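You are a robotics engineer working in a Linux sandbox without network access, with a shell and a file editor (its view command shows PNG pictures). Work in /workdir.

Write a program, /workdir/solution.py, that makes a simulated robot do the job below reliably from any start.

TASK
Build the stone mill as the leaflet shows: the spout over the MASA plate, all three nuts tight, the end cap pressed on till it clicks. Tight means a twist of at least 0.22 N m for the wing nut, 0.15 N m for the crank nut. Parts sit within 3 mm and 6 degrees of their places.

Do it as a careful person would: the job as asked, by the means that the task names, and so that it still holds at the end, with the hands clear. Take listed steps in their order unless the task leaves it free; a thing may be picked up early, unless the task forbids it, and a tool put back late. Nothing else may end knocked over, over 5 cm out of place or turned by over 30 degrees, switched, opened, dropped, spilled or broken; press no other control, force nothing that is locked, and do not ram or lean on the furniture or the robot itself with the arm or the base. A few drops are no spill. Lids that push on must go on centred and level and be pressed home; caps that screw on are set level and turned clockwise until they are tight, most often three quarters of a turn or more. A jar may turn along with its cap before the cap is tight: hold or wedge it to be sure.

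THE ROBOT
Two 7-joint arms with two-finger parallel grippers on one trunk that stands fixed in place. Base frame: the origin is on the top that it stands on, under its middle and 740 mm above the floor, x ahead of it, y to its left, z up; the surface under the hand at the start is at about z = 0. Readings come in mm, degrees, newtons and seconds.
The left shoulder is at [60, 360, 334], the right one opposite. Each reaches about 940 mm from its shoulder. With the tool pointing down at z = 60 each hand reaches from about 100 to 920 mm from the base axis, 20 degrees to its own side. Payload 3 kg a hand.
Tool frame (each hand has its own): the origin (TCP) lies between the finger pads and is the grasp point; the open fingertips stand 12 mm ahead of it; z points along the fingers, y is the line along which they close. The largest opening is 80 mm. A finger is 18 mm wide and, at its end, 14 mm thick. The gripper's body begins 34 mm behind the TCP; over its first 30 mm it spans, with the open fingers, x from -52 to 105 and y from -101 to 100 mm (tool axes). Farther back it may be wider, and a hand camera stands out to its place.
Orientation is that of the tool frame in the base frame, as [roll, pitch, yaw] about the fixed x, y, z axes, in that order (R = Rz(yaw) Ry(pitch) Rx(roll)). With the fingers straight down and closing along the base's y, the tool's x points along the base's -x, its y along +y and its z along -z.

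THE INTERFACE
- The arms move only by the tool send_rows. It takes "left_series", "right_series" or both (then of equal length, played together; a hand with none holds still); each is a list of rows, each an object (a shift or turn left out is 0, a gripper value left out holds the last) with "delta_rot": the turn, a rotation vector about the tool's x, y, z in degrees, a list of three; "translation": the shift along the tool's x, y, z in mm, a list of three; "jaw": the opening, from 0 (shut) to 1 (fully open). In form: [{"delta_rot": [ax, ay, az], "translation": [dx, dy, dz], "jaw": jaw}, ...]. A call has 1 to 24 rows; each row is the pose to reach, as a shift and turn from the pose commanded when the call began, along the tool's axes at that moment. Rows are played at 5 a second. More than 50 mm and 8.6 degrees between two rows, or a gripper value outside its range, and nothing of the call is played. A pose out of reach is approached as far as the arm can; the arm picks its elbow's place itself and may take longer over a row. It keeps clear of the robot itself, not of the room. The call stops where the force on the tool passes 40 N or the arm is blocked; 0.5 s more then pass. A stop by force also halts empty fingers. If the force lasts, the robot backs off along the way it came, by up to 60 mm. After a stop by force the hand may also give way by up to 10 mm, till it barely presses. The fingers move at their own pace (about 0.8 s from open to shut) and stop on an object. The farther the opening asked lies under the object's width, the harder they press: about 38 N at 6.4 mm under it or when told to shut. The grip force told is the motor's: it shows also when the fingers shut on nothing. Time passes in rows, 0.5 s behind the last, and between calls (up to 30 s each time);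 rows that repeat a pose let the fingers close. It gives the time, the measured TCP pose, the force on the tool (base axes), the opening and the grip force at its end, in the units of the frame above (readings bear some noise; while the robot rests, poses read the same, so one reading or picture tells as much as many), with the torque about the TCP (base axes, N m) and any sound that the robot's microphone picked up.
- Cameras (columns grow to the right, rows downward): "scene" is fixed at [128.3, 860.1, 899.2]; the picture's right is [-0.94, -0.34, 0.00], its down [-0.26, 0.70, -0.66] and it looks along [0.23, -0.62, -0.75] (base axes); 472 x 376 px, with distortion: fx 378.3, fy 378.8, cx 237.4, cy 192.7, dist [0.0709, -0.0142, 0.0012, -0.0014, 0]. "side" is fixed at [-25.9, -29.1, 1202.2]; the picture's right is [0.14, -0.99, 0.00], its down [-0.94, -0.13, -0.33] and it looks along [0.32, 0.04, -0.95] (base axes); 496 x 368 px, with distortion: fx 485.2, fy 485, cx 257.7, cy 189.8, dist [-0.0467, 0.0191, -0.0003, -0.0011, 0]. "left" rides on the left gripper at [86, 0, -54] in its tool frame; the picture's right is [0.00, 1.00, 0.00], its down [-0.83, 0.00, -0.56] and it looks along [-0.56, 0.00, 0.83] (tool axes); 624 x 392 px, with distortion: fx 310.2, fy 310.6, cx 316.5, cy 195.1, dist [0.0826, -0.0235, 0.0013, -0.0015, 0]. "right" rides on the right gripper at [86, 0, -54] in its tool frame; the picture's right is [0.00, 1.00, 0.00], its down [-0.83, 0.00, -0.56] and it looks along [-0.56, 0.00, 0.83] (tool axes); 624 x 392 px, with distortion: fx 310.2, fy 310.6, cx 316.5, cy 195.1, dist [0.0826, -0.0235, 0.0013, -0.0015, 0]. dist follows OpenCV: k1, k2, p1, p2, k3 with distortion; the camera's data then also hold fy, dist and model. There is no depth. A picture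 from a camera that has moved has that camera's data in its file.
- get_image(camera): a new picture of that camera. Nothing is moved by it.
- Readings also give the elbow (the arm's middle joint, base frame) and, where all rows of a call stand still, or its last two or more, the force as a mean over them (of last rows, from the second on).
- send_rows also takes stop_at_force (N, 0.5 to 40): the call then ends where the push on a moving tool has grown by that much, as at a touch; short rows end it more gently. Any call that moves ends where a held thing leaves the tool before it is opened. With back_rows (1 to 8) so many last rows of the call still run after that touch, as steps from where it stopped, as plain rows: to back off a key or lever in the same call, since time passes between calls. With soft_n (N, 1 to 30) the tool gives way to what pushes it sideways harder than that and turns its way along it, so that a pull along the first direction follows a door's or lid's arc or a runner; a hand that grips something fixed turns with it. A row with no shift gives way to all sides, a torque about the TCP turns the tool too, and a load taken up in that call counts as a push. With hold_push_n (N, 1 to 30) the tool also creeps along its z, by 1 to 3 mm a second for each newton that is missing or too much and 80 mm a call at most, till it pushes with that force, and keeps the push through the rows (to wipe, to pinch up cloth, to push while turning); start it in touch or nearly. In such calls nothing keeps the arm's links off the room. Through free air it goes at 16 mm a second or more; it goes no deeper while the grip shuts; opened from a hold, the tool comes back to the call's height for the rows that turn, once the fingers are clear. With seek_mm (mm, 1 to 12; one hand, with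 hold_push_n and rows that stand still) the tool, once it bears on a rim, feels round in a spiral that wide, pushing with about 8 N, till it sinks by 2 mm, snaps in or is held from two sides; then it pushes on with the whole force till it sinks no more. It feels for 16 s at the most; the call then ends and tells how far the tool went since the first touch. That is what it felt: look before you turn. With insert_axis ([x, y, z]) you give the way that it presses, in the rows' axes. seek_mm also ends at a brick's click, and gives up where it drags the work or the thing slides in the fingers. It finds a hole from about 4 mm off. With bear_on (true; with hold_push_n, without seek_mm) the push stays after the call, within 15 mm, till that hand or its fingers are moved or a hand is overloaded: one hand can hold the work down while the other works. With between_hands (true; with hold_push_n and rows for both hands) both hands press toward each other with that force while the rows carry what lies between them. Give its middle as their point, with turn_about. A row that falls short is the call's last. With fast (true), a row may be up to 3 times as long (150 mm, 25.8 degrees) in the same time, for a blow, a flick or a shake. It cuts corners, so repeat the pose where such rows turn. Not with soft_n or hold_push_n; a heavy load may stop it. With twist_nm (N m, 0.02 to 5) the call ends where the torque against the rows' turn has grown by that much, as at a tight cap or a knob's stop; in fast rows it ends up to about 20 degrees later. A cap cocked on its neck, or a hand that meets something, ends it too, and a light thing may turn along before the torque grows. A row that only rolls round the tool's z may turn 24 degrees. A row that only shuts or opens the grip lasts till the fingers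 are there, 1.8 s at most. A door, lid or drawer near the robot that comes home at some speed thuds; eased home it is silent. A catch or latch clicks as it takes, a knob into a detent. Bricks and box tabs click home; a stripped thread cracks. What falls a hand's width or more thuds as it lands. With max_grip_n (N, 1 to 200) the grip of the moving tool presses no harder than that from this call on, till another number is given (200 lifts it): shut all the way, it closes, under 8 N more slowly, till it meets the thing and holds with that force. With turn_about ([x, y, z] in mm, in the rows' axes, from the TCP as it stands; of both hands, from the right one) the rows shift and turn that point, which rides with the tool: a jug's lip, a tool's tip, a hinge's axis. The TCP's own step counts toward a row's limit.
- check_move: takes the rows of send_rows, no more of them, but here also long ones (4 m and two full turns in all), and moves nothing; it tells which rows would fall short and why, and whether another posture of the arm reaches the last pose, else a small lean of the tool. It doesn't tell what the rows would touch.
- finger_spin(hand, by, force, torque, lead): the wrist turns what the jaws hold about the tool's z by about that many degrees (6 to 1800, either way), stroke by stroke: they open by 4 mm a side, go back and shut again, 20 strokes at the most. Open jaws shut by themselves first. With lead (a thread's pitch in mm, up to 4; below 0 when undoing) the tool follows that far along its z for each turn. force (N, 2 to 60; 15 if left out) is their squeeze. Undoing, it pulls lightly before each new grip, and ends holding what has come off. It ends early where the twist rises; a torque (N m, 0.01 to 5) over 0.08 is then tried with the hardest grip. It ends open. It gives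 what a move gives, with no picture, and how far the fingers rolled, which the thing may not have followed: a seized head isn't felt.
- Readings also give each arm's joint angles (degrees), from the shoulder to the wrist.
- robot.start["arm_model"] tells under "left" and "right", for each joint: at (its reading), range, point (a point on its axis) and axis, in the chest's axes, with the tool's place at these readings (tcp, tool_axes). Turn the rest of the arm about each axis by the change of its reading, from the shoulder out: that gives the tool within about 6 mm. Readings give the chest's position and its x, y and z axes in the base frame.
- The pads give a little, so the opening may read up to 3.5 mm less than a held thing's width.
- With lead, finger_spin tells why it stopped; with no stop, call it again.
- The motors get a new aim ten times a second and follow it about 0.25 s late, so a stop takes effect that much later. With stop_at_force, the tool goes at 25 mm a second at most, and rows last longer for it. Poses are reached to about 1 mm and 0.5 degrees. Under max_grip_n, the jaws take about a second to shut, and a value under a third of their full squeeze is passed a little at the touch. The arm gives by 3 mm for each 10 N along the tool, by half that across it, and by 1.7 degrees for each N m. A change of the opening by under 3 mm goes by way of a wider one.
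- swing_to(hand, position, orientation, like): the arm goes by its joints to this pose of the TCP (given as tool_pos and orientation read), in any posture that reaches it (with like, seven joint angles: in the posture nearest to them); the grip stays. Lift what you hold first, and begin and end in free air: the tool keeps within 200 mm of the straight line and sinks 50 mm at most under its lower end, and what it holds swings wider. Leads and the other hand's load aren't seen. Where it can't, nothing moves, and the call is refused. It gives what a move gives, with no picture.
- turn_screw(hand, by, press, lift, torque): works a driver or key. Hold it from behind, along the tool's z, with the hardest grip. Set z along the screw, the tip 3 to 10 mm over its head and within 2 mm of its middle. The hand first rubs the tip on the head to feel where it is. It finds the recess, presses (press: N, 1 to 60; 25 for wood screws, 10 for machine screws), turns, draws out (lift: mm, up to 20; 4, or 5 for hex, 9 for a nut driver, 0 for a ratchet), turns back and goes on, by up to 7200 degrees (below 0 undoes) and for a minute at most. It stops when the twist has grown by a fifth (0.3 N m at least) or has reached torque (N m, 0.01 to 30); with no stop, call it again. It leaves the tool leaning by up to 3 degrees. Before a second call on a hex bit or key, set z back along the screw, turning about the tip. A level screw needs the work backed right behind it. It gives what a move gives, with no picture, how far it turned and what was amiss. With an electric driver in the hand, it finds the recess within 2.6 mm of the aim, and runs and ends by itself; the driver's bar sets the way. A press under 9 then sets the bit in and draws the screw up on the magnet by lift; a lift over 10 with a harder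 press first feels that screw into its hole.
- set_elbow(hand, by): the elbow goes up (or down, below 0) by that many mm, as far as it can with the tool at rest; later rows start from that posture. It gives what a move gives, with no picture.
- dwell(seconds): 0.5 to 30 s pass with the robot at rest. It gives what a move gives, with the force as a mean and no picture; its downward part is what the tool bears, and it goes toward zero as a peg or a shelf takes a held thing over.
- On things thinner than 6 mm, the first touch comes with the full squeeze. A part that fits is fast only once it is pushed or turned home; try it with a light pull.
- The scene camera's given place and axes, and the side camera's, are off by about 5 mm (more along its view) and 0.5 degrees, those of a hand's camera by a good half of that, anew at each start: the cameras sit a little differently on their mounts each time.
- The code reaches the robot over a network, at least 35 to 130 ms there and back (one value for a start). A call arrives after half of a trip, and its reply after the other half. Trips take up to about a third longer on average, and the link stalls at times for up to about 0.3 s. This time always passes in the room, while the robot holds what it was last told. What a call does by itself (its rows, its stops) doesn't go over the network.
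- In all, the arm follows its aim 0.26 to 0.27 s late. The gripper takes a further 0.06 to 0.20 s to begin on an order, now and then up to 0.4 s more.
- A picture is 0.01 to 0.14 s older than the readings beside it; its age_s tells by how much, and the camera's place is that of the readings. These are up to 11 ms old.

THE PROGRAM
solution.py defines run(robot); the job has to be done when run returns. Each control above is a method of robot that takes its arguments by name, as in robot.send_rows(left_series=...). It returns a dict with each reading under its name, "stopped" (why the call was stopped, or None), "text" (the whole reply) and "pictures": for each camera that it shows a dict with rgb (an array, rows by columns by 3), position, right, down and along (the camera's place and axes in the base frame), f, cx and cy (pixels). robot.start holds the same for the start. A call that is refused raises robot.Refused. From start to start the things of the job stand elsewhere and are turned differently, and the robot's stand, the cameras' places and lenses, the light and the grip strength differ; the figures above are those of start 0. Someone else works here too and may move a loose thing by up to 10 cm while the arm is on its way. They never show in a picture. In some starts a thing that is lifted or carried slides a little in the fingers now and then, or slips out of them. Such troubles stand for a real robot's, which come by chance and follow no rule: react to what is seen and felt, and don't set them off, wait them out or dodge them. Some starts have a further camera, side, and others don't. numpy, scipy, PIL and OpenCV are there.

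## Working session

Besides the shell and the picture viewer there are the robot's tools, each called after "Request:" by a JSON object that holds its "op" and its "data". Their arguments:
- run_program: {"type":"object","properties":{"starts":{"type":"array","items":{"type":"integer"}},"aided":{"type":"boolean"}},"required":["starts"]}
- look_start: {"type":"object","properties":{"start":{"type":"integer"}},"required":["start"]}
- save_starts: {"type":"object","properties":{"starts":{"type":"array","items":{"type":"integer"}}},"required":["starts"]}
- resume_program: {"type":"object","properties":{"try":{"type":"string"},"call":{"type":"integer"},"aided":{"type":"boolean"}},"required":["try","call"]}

Start 0 reads:
t: 0.0
left_tool_pos: [596.2, 238.3, 397.7]
left_orientation: [-180.0, 0.0, -180.0]
left_force: [0.0, -0.9, -0.6]
left_moment: [-0.01, 0.02, 0.0]
left_opening: 80.2
left_grip_force: 0.1
left_joint angles: [8.2, -1.9, 4.5, 111.0, 0.2, 70.9, 12.7]
left_elbow: [128.7, 342.7, 654.4]
right_tool_pos: [489.5, -241.5, 348.6]
right_orientation: [180.0, 0.0, 180.0]
right_force: [-0.1, -0.6, -0.3]
right_moment: [0.0, 0.02, 0.02]
right_opening: 79.9
right_grip_force: 0.0
right_joint angles: [6.0, -18.5, 8.8, 135.9, 3.1, 62.5, 12.9]
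right_elbow: [39.3, -350.8, 662.6]
chest position: [0.1, -0.1, 334.0]
chest axes: [[1.0, 0.0, 0.0], [0.0, 1.0, 0.0], [0.0, 0.0, 1.0]]
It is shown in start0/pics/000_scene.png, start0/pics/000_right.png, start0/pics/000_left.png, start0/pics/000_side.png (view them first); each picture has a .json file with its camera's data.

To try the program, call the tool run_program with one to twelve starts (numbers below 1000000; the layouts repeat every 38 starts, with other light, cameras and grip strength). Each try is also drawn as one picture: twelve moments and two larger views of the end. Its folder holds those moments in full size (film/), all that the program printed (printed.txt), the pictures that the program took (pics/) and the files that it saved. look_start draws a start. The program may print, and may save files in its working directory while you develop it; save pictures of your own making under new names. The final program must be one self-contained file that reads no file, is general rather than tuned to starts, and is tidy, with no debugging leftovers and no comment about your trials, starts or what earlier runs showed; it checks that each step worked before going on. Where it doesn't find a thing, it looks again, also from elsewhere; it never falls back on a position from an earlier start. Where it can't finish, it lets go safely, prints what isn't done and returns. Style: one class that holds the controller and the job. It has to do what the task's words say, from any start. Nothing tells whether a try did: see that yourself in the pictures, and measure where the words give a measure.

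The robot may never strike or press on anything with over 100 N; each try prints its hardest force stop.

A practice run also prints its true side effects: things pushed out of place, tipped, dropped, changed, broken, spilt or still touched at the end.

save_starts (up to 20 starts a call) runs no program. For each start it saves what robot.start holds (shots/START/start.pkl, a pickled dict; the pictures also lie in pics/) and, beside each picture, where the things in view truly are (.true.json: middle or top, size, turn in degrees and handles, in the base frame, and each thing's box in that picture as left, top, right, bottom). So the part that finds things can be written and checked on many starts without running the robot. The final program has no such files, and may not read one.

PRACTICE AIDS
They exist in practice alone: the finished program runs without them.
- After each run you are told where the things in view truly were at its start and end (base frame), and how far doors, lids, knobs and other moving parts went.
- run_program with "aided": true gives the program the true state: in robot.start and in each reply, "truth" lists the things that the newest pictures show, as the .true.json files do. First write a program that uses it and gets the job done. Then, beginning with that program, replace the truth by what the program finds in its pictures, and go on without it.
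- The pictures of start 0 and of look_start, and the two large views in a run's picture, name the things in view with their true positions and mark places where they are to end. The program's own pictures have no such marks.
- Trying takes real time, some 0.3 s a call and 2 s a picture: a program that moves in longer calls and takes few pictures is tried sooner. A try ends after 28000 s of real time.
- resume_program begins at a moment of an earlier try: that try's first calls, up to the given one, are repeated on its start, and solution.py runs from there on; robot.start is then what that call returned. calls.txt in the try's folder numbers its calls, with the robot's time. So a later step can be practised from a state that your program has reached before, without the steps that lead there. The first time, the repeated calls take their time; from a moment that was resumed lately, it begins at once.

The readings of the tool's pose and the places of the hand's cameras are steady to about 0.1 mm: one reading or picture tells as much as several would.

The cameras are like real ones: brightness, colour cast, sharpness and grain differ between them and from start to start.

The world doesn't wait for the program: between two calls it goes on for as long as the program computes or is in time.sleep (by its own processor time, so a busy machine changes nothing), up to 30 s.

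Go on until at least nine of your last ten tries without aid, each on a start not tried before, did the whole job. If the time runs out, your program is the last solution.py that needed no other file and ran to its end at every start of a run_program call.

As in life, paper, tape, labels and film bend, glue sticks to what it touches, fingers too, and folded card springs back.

```bash
cd /workdir; ls -laR . | head -60; cat start0/pics/*.json; nproc; free -g
```

```text
.:
total 16
drwxr-xr-x  4 agent agent 4096 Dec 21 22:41 .
drwxr-xr-x 22 root  root  4096 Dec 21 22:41 ..
drwxr-xr-x  2 agent agent 4096 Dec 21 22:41 pics
drwxr-xr-x  3 agent agent 4096 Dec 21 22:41 start0

./pics:
total 8
drwxr-xr-x 2 agent agent 4096 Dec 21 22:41 .
drwxr-xr-x 4 agent agent 4096 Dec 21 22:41 ..

./start0:
total 12
drwxr-xr-x 3 agent agent 4096 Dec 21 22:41 .
drwxr-xr-x 4 agent agent 4096 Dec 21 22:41 ..
drwxr-xr-x 2 agent agent 4096 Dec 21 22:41 pics

./start0/pics:
total 1172
drwxr-xr-x 2 agent agent   4096 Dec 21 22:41 .
drwxr-xr-x 3 agent agent   4096 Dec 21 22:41 ..
-rw-r--r-- 1 agent agent    271 Jan  1  1970 000_left.json
-rw-r--r-- 1 agent agent 290618 Jan  1  1970 000_left.png
-rw-r--r-- 1 agent agent    271 Jan  1  1970 000_right.json
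-rw-r--r-- 1 agent agent 328287 Jan  1  1970 000_right.png
-rw-r--r-- 1 agent agent    271 Jan  1  1970 000_scene.json
-rw-r--r-- 1 agent agent 275607 Jan  1  1970 000_scene.png
-rw-r--r-- 1 agent agent    276 Jan  1  1970 000_side.json
-rw-r--r-- 1 agent agent 273249 Jan  1  1970 000_side.png
{"position": [509.2, 238.4, 452.7], "right": [-0.0008, 1.0, 0.0001], "down": [0.8269, 0.0006, 0.5625], "along": [0.5625, 0.0006, -0.8269], "f": 310.2, "cx": 316.5, "cy": 195.1, "fy": 310.6, "dist": [0.0826, -0.0235, 0.0013, -0.0015, 0], "model": "radial", "age_s": 0.053}{"position": [404.4, -241.7, 402.5], "right": [-0.001, 1.0, -0.0004], "down": [0.8267, 0.001, 0.5626], "along": [0.5626, 0.0003, -0.8267], "f": 310.2, "cx": 316.5, "cy": 195.1, "fy": 310.6, "dist": [0.0826, -0.0235, 0.0013, -0.0015, 0], "model": "radial", "age_s": 0.035}{"position": [128.3, 860.1, 899.2], "right": [-0.9387, -0.3447, 0.0], "down": [-0.2585, 0.704, -0.6615], "along": [0.228, -0.6209, -0.75], "f": 378.3, "cx": 237.4, "cy": 192.7, "fy": 378.8, "dist": [0.0709, -0.0142, 0.0012, -0.0014, 0], "model": "radial", "age_s": 0.033}{"position": [-25.9, -29.1, 1202.2], "right": [0.1355, -0.9908, 0.0], "down": [-0.9366, -0.1281, -0.3261], "along": [0.3231, 0.0442, -0.9453], "f": 485.2, "cx": 257.7, "cy": 189.8, "fy": 485.0, "dist": [-0.0467, 0.0191, -0.0003, -0.0011, 0], "model": "radial", "age_s": 0.034}2
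               total        used        free      shared  buff/cache   available
Mem:               3           0           3           0           0           3
Swap:              0           0           0
```

View /workdir/start0/pics/000_scene.png

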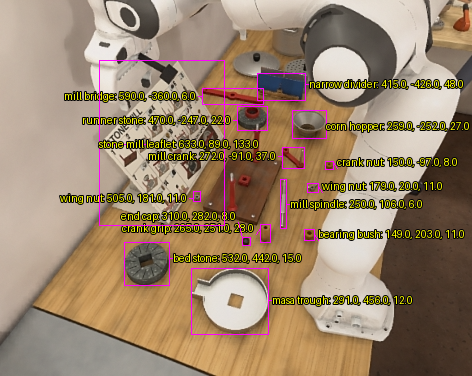

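View /workdir/start0/pics/000_right.png

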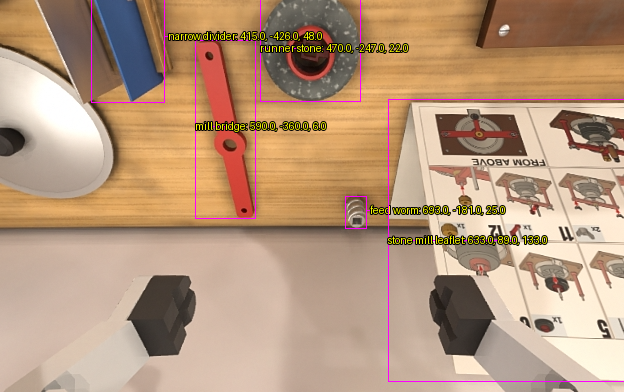

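View /workdir/start0/pics/000_left.png

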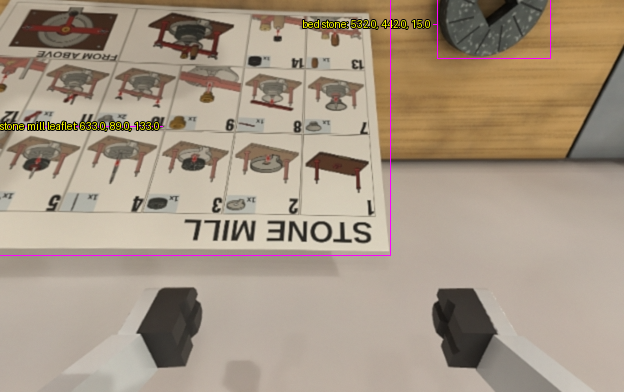

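View /workdir/start0/pics/000_side.png

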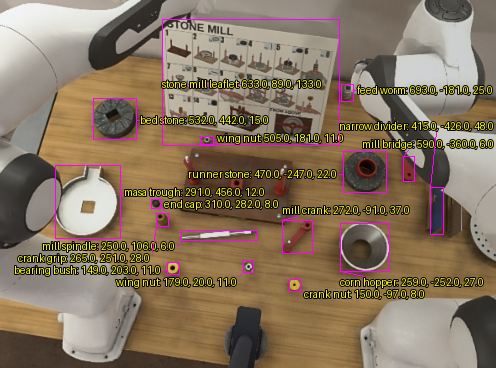

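Request:
{"op": "save_starts", "data": {"starts": [0,1,2,3,4,5,6,7,8,9,10,11,12,13,14,15,16,17,18,19]}}

```text
shots/0: start.pkl, pics/000_scene.true.json, pics/000_right.true.json, pics/000_left.true.json, pics/000_side.true.json
shots/1: start.pkl, pics/000_scene.true.json, pics/000_right.true.json, pics/000_left.true.json, pics/000_side.true.json
shots/2: start.pkl, pics/000_scene.true.json, pics/000_right.true.json, pics/000_left.true.json, pics/000_side.true.json
shots/3: start.pkl, pics/000_scene.true.json, pics/000_right.true.json, pics/000_left.true.json, pics/000_side.true.json
shots/4: start.pkl, pics/000_scene.true.json, pics/000_right.true.json, pics/000_left.true.json, pics/000_side.true.json
shots/5: start.pkl, pics/000_scene.true.json, pics/000_right.true.json, pics/000_left.true.json, pics/000_side.true.json
shots/6: start.pkl, pics/000_scene.true.json, pics/000_right.true.json, pics/000_left.true.json, pics/000_side.true.json
shots/7: start.pkl, pics/000_scene.true.json, pics/000_right.true.json, pics/000_left.true.json, pics/000_side.true.json
shots/8: start.pkl, pics/000_scene.true.json, pics/000_right.true.json, pics/000_left.true.json, pics/000_side.true.json
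shots/9: start.pkl, pics/000_scene.true.json, pics/000_right.true.json, pics/000_left.true.json, pics/000_side.true.json
shots/10: start.pkl, pics/000_scene.true.json, pics/000_right.true.json, pics/000_left.true.json, pics/000_side.true.json
shots/11: start.pkl, pics/000_scene.true.json, pics/000_right.true.json, pics/000_left.true.json, pics/000_side.true.json
shots/12: start.pkl, pics/000_scene.true.json, pics/000_right.true.json, pics/000_left.true.json, pics/000_side.true.json
shots/13: start.pkl, pics/000_scene.true.json, pics/000_right.true.json, pics/000_left.true.json, pics/000_side.true.json
shots/14: start.pkl, pics/000_scene.true.json, pics/000_right.true.json, pics/000_left.true.json, pics/000_side.true.json
shots/15: start.pkl, pics/000_scene.true.json, pics/000_right.true.json, pics/000_left.true.json, pics/000_side.true.json
shots/16: start.pkl, pics/000_scene.true.json, pics/000_right.true.json, pics/000_left.true.json, pics/000_side.true.json
shots/17: start.pkl, pics/000_scene.true.json, pics/000_right.true.json, pics/000_left.true.json, pics/000_side.true.json
shots/18: start.pkl, pics/000_scene.true.json, pics/000_right.true.json, pics/000_left.true.json, pics/000_side.true.json
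shots/19: start.pkl, pics/000_scene.true.json, pics/000_right.true.json, pics/000_left.true.json, pics/000_side.true.json
```

Request:
{"op": "save_starts", "data": {"starts": [20,21,22,23,24,25,26,27,28,29,30,31,32,33,34,35,36,37]}}

```text
shots/20: start.pkl, pics/000_scene.true.json, pics/000_right.true.json, pics/000_left.true.json, pics/000_side.true.json
shots/21: start.pkl, pics/000_scene.true.json, pics/000_right.true.json, pics/000_left.true.json, pics/000_side.true.json
shots/22: start.pkl, pics/000_scene.true.json, pics/000_right.true.json, pics/000_left.true.json, pics/000_side.true.json
shots/23: start.pkl, pics/000_scene.true.json, pics/000_right.true.json, pics/000_left.true.json, pics/000_side.true.json
shots/24: start.pkl, pics/000_scene.true.json, pics/000_right.true.json, pics/000_left.true.json, pics/000_side.true.json
shots/25: start.pkl, pics/000_scene.true.json, pics/000_right.true.json, pics/000_left.true.json, pics/000_side.true.json
shots/26: start.pkl, pics/000_scene.true.json, pics/000_right.true.json, pics/000_left.true.json, pics/000_side.true.json
shots/27: start.pkl, pics/000_scene.true.json, pics/000_right.true.json, pics/000_left.true.json, pics/000_side.true.json
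shots/28: start.pkl, pics/000_scene.true.json, pics/000_right.true.json, pics/000_left.true.json, pics/000_side.true.json
shots/29: start.pkl, pics/000_scene.true.json, pics/000_right.true.json, pics/000_left.true.json, pics/000_side.true.json
shots/30: start.pkl, pics/000_scene.true.json, pics/000_right.true.json, pics/000_left.true.json, pics/000_side.true.json
shots/31: start.pkl, pics/000_scene.true.json, pics/000_right.true.json, pics/000_left.true.json, pics/000_side.true.json
shots/32: start.pkl, pics/000_scene.true.json, pics/000_right.true.json, pics/000_left.true.json, pics/000_side.true.json
shots/33: start.pkl, pics/000_scene.true.json, pics/000_right.true.json, pics/000_left.true.json, pics/000_side.true.json
shots/34: start.pkl, pics/000_scene.true.json, pics/000_right.true.json, pics/000_left.true.json, pics/000_side.true.json
shots/35: start.pkl, pics/000_scene.true.json, pics/000_right.true.json, pics/000_left.true.json, pics/000_side.true.json
shots/36: start.pkl, pics/000_scene.true.json, pics/000_right.true.json, pics/000_left.true.json, pics/000_side.true.json
shots/37: start.pkl, pics/000_scene.true.json, pics/000_right.true.json, pics/000_left.true.json, pics/000_side.true.json
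```

```bash
cd /workdir; ls shots/0 shots/0/pics; cat shots/0/pics/000_side.true.json; python3 -c "
import pickle
s=pickle.load(open('shots/0/start.pkl','rb'))
for k,v in s.items():
    if k=='pictures':
        for c,p in v.items(): print(c,{a:(b if a!='rgb' else b.shape) for a,b in p.items()})
    else: print(k,v)
"; python3 -V; pip list 2>/dev/null
```

```text
shots/0:
pics
start.pkl

shots/0/pics:
000_left.json
000_left.png
000_left.true.json
000_right.json
000_right.png
000_right.true.json
000_scene.json
000_scene.png
000_scene.true.json
000_side.json
000_side.png
000_side.true.json
{"time_s": 0.0, "things": [{"name": "masa trough", "centre": [291.0, 456.0, 12.0], "size": [158.0, 187.0, 24.0], "yaw": 93.0, "tilt": 0, "foot_top_z": [0.0, 24.0], "box": [55, 165, 120, 238]}, {"name": "bed stone", "centre": [532.0, 442.0, 15.0], "size": [109.0, 109.0, 30.0], "yaw": 131.0, "tilt": 0, "foot_top_z": [0.0, 30.0], "box": [93, 98, 136, 139]}, {"name": "mill spindle", "centre": [250.0, 106.0, 6.0], "size": [12.0, 12.0, 190.0], "yaw": 103.0, "tilt": 90, "foot_top_z": [0.0, 12.0], "box": [181, 230, 257, 240]}, {"name": "runner stone", "centre": [470.0, -247.0, 22.0], "size": [108.0, 108.0, 44.0], "yaw": -100.0, "tilt": 0, "foot_top_z": [0.0, 44.0], "box": [343, 151, 386, 192]}, {"name": "feed worm", "centre": [693.0, -181.0, 25.0], "size": [26.0, 26.0, 50.0], "yaw": -89.0, "tilt": 0, "foot_top_z": [0.0, 50.0], "box": [341, 84, 353, 101]}, {"name": "corn hopper", "centre": [259.0, -252.0, 27.0], "size": [116.0, 116.0, 54.0], "yaw": 144.0, "tilt": 0, "foot_top_z": [0.0, 54.0], "box": [340, 223, 389, 271]}, {"name": "mill bridge", "centre": [590.0, -360.0, 6.0], "size": [252.0, 41.0, 12.0], "yaw": -178.0, "tilt": 0, "foot_top_z": [0.0, 12.0], "box": [403, 156, 414, 181]}, {"name":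 "bearing bush", "centre": [149.0, 203.0, 11.0], "size": [27.0, 28.0, 22.0], "yaw": -142.0, "tilt": 0, "foot_top_z": [0.0, 22.0], "box": [167, 262, 179, 274]}, {"name": "mill crank", "centre": [272.0, -91.0, 37.0], "size": [98.0, 23.0, 74.0], "yaw": 146.0, "tilt": 0, "foot_top_z": [0.0, 74.0], "box": [282, 220, 312, 253]}, {"name": "crank grip", "centre": [265.0, 251.0, 28.0], "size": [26.0, 26.0, 55.0], "yaw": -81.0, "tilt": 0, "foot_top_z": [0.0, 55.0], "box": [156, 213, 168, 226]}, {"name": "wing nut", "centre": [179.0, 20.0, 11.0], "size": [36.0, 17.0, 21.0], "yaw": -134.0, "tilt": 0, "foot_top_z": [0.0, 21.0], "box": [243, 260, 253, 272]}, {"name": "wing nut", "centre": [505.0, 181.0, 11.0], "size": [36.0, 17.0, 21.0], "yaw": 79.0, "tilt": 0, "foot_top_z": [0.0, 21.0], "box": [200, 136, 213, 144]}, {"name": "crank nut", "centre": [150.0, -97.0, 8.0], "size": [25.0, 25.0, 16.0], "yaw": -125.0, "tilt": 0, "foot_top_z": [0.0, 16.0], "box": [289, 279, 300, 291]}, {"name": "end cap", "centre": [310.0, 282.0, 8.0], "size": [19.0, 19.0, 16.0], "yaw": 92.0, "tilt": 0, "foot_top_z": [0.0, 16.0], "box": [151, 199, 160, 208]}, {"name": "stone mill leaflet", "centre": [633.0, 89.0, 133.0], "size": [420.0, 193.0, 265.0], "yaw": -91.0, "tilt": 0, "foot_top_z": [0.0, 265.0], "box": [162, 19, 339, 145]}, {"name": "narrow divider", "centre": [415.0, -426.0, 48.0], "size": [185.0, 2.0, 80.0], "yaw": 0.0, "tilt": 0, "foot_top_z": [8.0, 88.0], "box": [430, 187, 443, 234]}]}stopped None
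text t: 0.0
left_tool_pos: [596.2, 238.3, 397.7]
left_orientation: [-180.0, 0.0, -180.0]
left_force: [0.0, -0.9, -0.6]
left_moment: [-0.01, 0.02, 0.0]
left_opening: 80.2
left_grip_force: 0.1
left_joint angles: [8.2, -1.9, 4.5, 111.0, 0.2, 70.9, 12.7]
left_elbow: [128.7, 342.7, 654.4]
right_tool_pos: [489.5, -241.5, 348.6]
right_orientation: [180.0, 0.0, 180.0]
right_force: [-0.1, -0.6, -0.3]
right_moment: [0.0, 0.02, 0.02]
right_opening: 79.9
right_grip_force: 0.0
right_joint angles: [6.0, -18.5, 8.8, 135.9, 3.1, 62.5, 12.9]
right_elbow: [39.3, -350.8, 662.6]
chest position: [0.1, -0.1, 334.0]
chest axes: [[1.0, 0.0, 0.0], [0.0, 1.0, 0.0], [0.0, 0.0, 1.0]]
t 0.0
left_tool_pos [596.2, 238.3, 397.7]
left_orientation [-180.0, 0.0, -180.0]
left_force [0.0, -0.9, -0.6]
left_moment [-0.01, 0.02, 0.0]
left_opening 80.2
left_grip_force 0.1
left_joint angles [8.2, -1.9, 4.5, 111.0, 0.2, 70.9, 12.7]
left_elbow [128.7, 342.7, 654.4]
right_tool_pos [489.5, -241.5, 348.6]
right_orientation [180.0, 0.0, 180.0]
right_force [-0.1, -0.6, -0.3]
right_moment [0.0, 0.02, 0.02]
right_opening 79.9
right_grip_force 0.0
right_joint angles [6.0, -18.5, 8.8, 135.9, 3.1, 62.5, 12.9]
right_elbow [39.3, -350.8, 662.6]
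chest position [0.1, -0.1, 334.0]
chest axes [[1.0, 0.0, 0.0], [0.0, 1.0, 0.0], [0.0, 0.0, 1.0]]
scene {'position': array([128.3, 860.1, 899.2]), 'right': array([-0.9387, -0.3447,  0.    ]), 'down': array([-0.2585,  0.704 , -0.6615]), 'along': array([ 0.228 , -0.6209, -0.75  ]), 'f': 378.3, 'cx': 237.4, 'cy': 192.7, 'fy': 378.8, 'dist': array([ 0.0709, -0.0142,  0.0012, -0.0014,  0.    ]), 'model': 'radial', 'age_s': 0.033, 'rgb': (376, 472, 3)}
right {'position': array([ 404.4, -241.7,  402.5]), 'right': array([-1.e-03,  1.e+00, -4.e-04]), 'down': array([0.8267, 0.001 , 0.5626]), 'along': array([ 5.626e-01,  3.000e-04, -8.267e-01]), 'f': 310.2, 'cx': 316.5, 'cy': 195.1, 'fy': 310.6, 'dist': array([ 0.0826, -0.0235,  0.0013, -0.0015,  0.    ]), 'model': 'radial', 'age_s': 0.035, 'rgb': (392, 624, 3)}
left {'position': array([509.2, 238.4, 452.7]), 'right': array([-8.e-04,  1.e+00,  1.e-04]), 'down': array([8.269e-01, 6.000e-04, 5.625e-01]), 'along': array([ 5.625e-01,  6.000e-04, -8.269e-01]), 'f': 310.2, 'cx': 316.5, 'cy': 195.1, 'fy': 310.6, 'dist': array([ 0.0826, -0.0235,  0.0013, -0.0015,  0.    ]), 'model': 'radial', 'age_s': 0.053, 'rgb': (392, 624, 3)}
side {'position': array([ -25.9,  -29.1, 1202.2]), 'right': array([ 0.1355, -0.9908,  0.    ]), 'down': array([-0.9366, -0.1281, -0.3261]), 'along': array([ 0.3231,  0.0442, -0.9453]), 'f': 485.2, 'cx': 257.7, 'cy': 189.8, 'fy': 485.0, 'dist': array([-0.0467,  0.0191, -0.0003, -0.0011,  0.    ]), 'model': 'radial', 'age_s': 0.034, 'rgb': (368, 496, 3)}
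arm_model {'left': {'at': [8.19, -1.92, 4.55, 111.02, 0.16, 70.9, 12.69], 'range': [[-164.0, 164.0], [-99.0, 99.0], [-164.0, 164.0], [6.0, 174.0], [-164.0, 164.0], [-33.0, 179.0], [-209.0, 119.0]], 'point': [[60.0, 360.0, 0.0], [60.0, 360.0, 0.0], [49.5, 361.5, 315.9], [130.0, 343.3, 318.6], [510.2, 257.5, 270.9], [510.2, 257.5, 270.9], [596.1, 238.2, 163.9]], 'axis': [[0.0, 0.0, -1.0], [0.1425, 0.9898, 0.0], [0.0331, -0.0048, -0.9994], [0.2205, 0.9754, 0.0027], [-0.9219, 0.2075, 0.3273], [0.2196, 0.9756, 0.0], [0.0001, -0.0001, 1.0]], 'slides': [False, False, False, False, False, False, False], 'tcp': [596.1, 238.2, 63.9], 'tool_axes': [[-1.0, 0.0, 0.0001], [0.0, 1.0, 0.0001], [-0.0001, 0.0001, -1.0]]}, 'right': {'at': [6.02, -18.54, 8.76, 135.86, 3.13, 62.52, 12.89], 'range': [[-164.0, 164.0], [-99.0, 99.0], [-164.0, 164.0], [6.0, 174.0], [-164.0, 164.0], [-33.0, 179.0], [-209.0, 119.0]], 'point': [[60.0, -360.0, 0.0], [60.0, -360.0, 0.0], [-39.9, -370.5, 299.6], [35.6, -349.9, 325.6], [403.8, -261.1, 221.5], [403.8, -261.1, 221.5], [489.6, -241.5, 114.5]], 'axis': [[0.0, 0.0, 1.0], [-0.1048, 0.9945, 0.0], [-0.3163, -0.0333, 0.9481], [-0.2472, 0.9677, -0.0485], [0.8648, 0.1978, -0.4614], [-0.223, 0.9748, 0.0], [0.0, 0.0, -1.0]], 'slides': [False, False, False, False, False, False, False], 'tcp': [489.6, -241.5, 14.5], 'tool_axes': [[-1.0, 0.0, 0.0], [0.0, 1.0, 0.0], [0.0, 0.0, -1.0]]}}
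Python 3.13.15
```

```bash
cd /workdir; cat > dev/mont.py <<'E'
import sys,cv2,numpy as np
def mont(files,out,cols=3,w=None,scale=1.0,labels=None):
    ims=[cv2.imread(f) if isinstance(f,str) else f for f in files]
    ims=[cv2.resize(i,None,fx=scale,fy=scale,interpolation=cv2.INTER_CUBIC if scale>1 else cv2.INTER_AREA) for i in ims]
    H=max(i.shape[0] for i in ims);W=max(i.shape[1] for i in ims)
    rows=(len(ims)+cols-1)//cols
    M=np.zeros((rows*H,cols*W,3),np.uint8)
    for k,i in enumerate(ims):
        M[k//cols*H:k//cols*H+i.shape[0],k%cols*W:k%cols*W+i.shape[1]]=i
        lab=labels[k] if labels else (files[k][-28:] if isinstance(files[k],str) else str(k))
        cv2.putText(M,lab,(k%cols*W+3,k//cols*H+12),0,0.4,(0,255,255),1)
    cv2.imwrite(out,M)
if __name__=='__main__':
    mont(sys.argv[4:],sys.argv[1],int(sys.argv[2]),scale=float(sys.argv[3]))
E
mkdir -p v; python3 dev/mont.py v/a.png 4 1 $(for i in 0 1 2 3 4 5 6 7 8 9 10 11; do echo shots/$i/pics/000_side.png; done);  python3 dev/mont.py v/b.png 4 1 $(for i in 0 1 2 3 4 5 6 7 8 9 10 11; do echo shots/$i/pics/000_scene.png; done)
```

```text
(no output)
```

View /workdir/v/a.png

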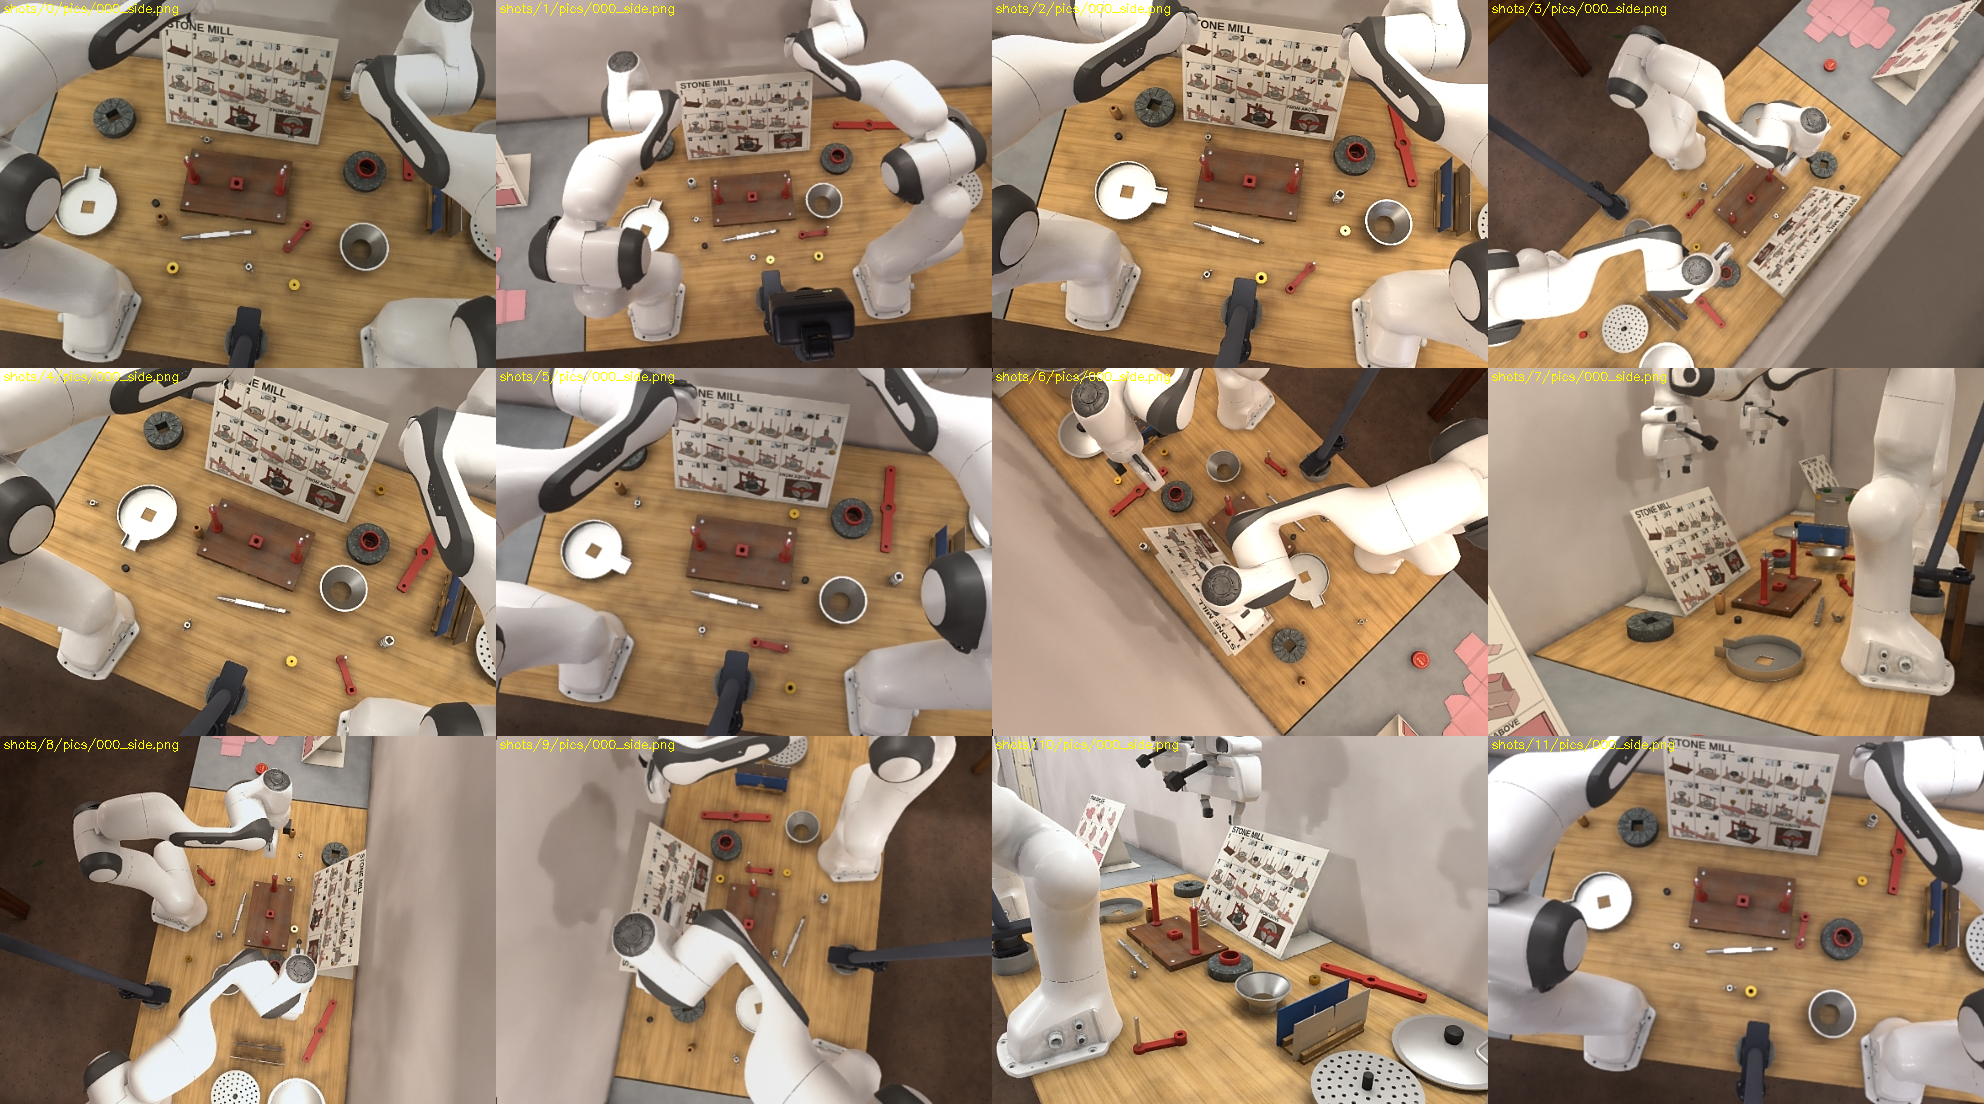

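View /workdir/v/b.png

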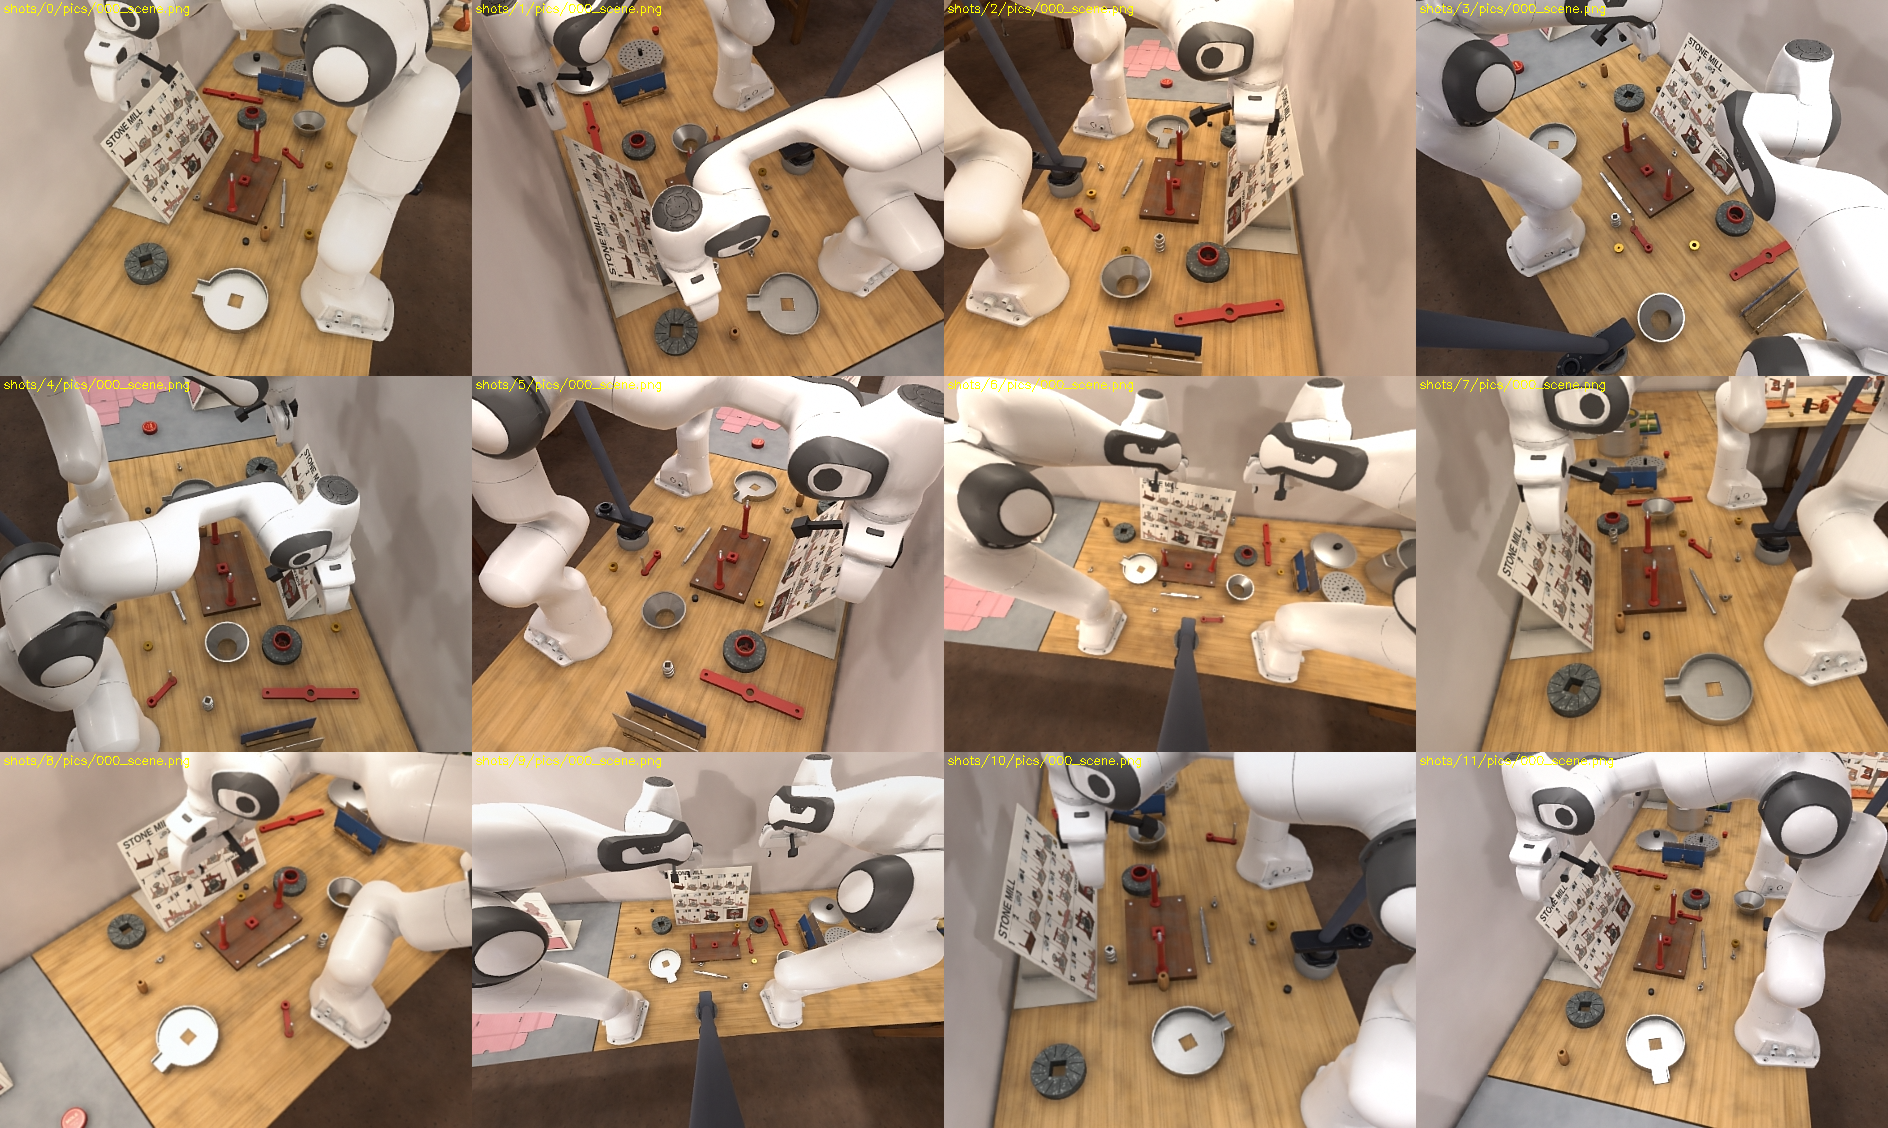

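```bash
cd /workdir; cat > dev/map.py <<'E'
import json,glob,pickle,cv2,sys
import numpy as np
sys.path.insert(0,'dev')
from mont import mont
def truth(s):
    th={}
    for f in glob.glob(f'/workdir/shots/{s%38}/pics/*.true.json'):
        for t in json.load(open(f))['things']:
            th[(t['name'],tuple(t['centre']))]=t
    return list(th.values())
ab={'masa trough':'T','bed stone':'B','mill spindle':'S','runner stone':'R','feed worm':'worm','corn hopper':'H','mill bridge':'BR','bearing bush':'bush','mill crank':'CR','crank grip':'grip','wing nut':'wn','crank nut':'cn','end cap':'cap','stone mill leaflet':'L'}
if __name__=='__main__':
  ims=[]
  for s in range(38):
    k=0.28
    im=np.full((230,470,3),255,np.uint8)
    P=lambda p:(int((1020-p[1])*k),int((760-p[0])*k))
    for y in(360,-360): cv2.circle(im,P((60,y)),int(90*k),(150,150,150),-1)
    cv2.circle(im,P((0,0)),int(50*k),(150,150,150),-1)
    for t in truth(s):
        sx,sy,sz=t['size']
        if t['tilt']==90: sx,sy=sz,sx
        a=np.radians(t['yaw']);R=np.array([[np.cos(a),-np.sin(a)],[np.sin(a),np.cos(a)]])
        pts=[P(R@np.array([i*sx/2,j*sy/2])+t['centre'][:2]) for i,j in((1,1),(1,-1),(-1,-1),(-1,1))]
        cv2.polylines(im,[np.array(pts)],True,(200,0,0),1)
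        cv2.putText(im,ab.get(t['name'],'?'),P(t['centre']),0,0.35,(0,0,200),1)
    cv2.rectangle(im,(0,0),(469,229),(0,0,0))
    cv2.putText(im,str(s),(20,30),0,0.6,(0,0,0),2)
    ims.append(im)
  mont(ims[:20],'v/a.png',4);mont(ims[20:],'v/b.png',4)
E
python3 dev/map.py
```

```text
(no output)
```

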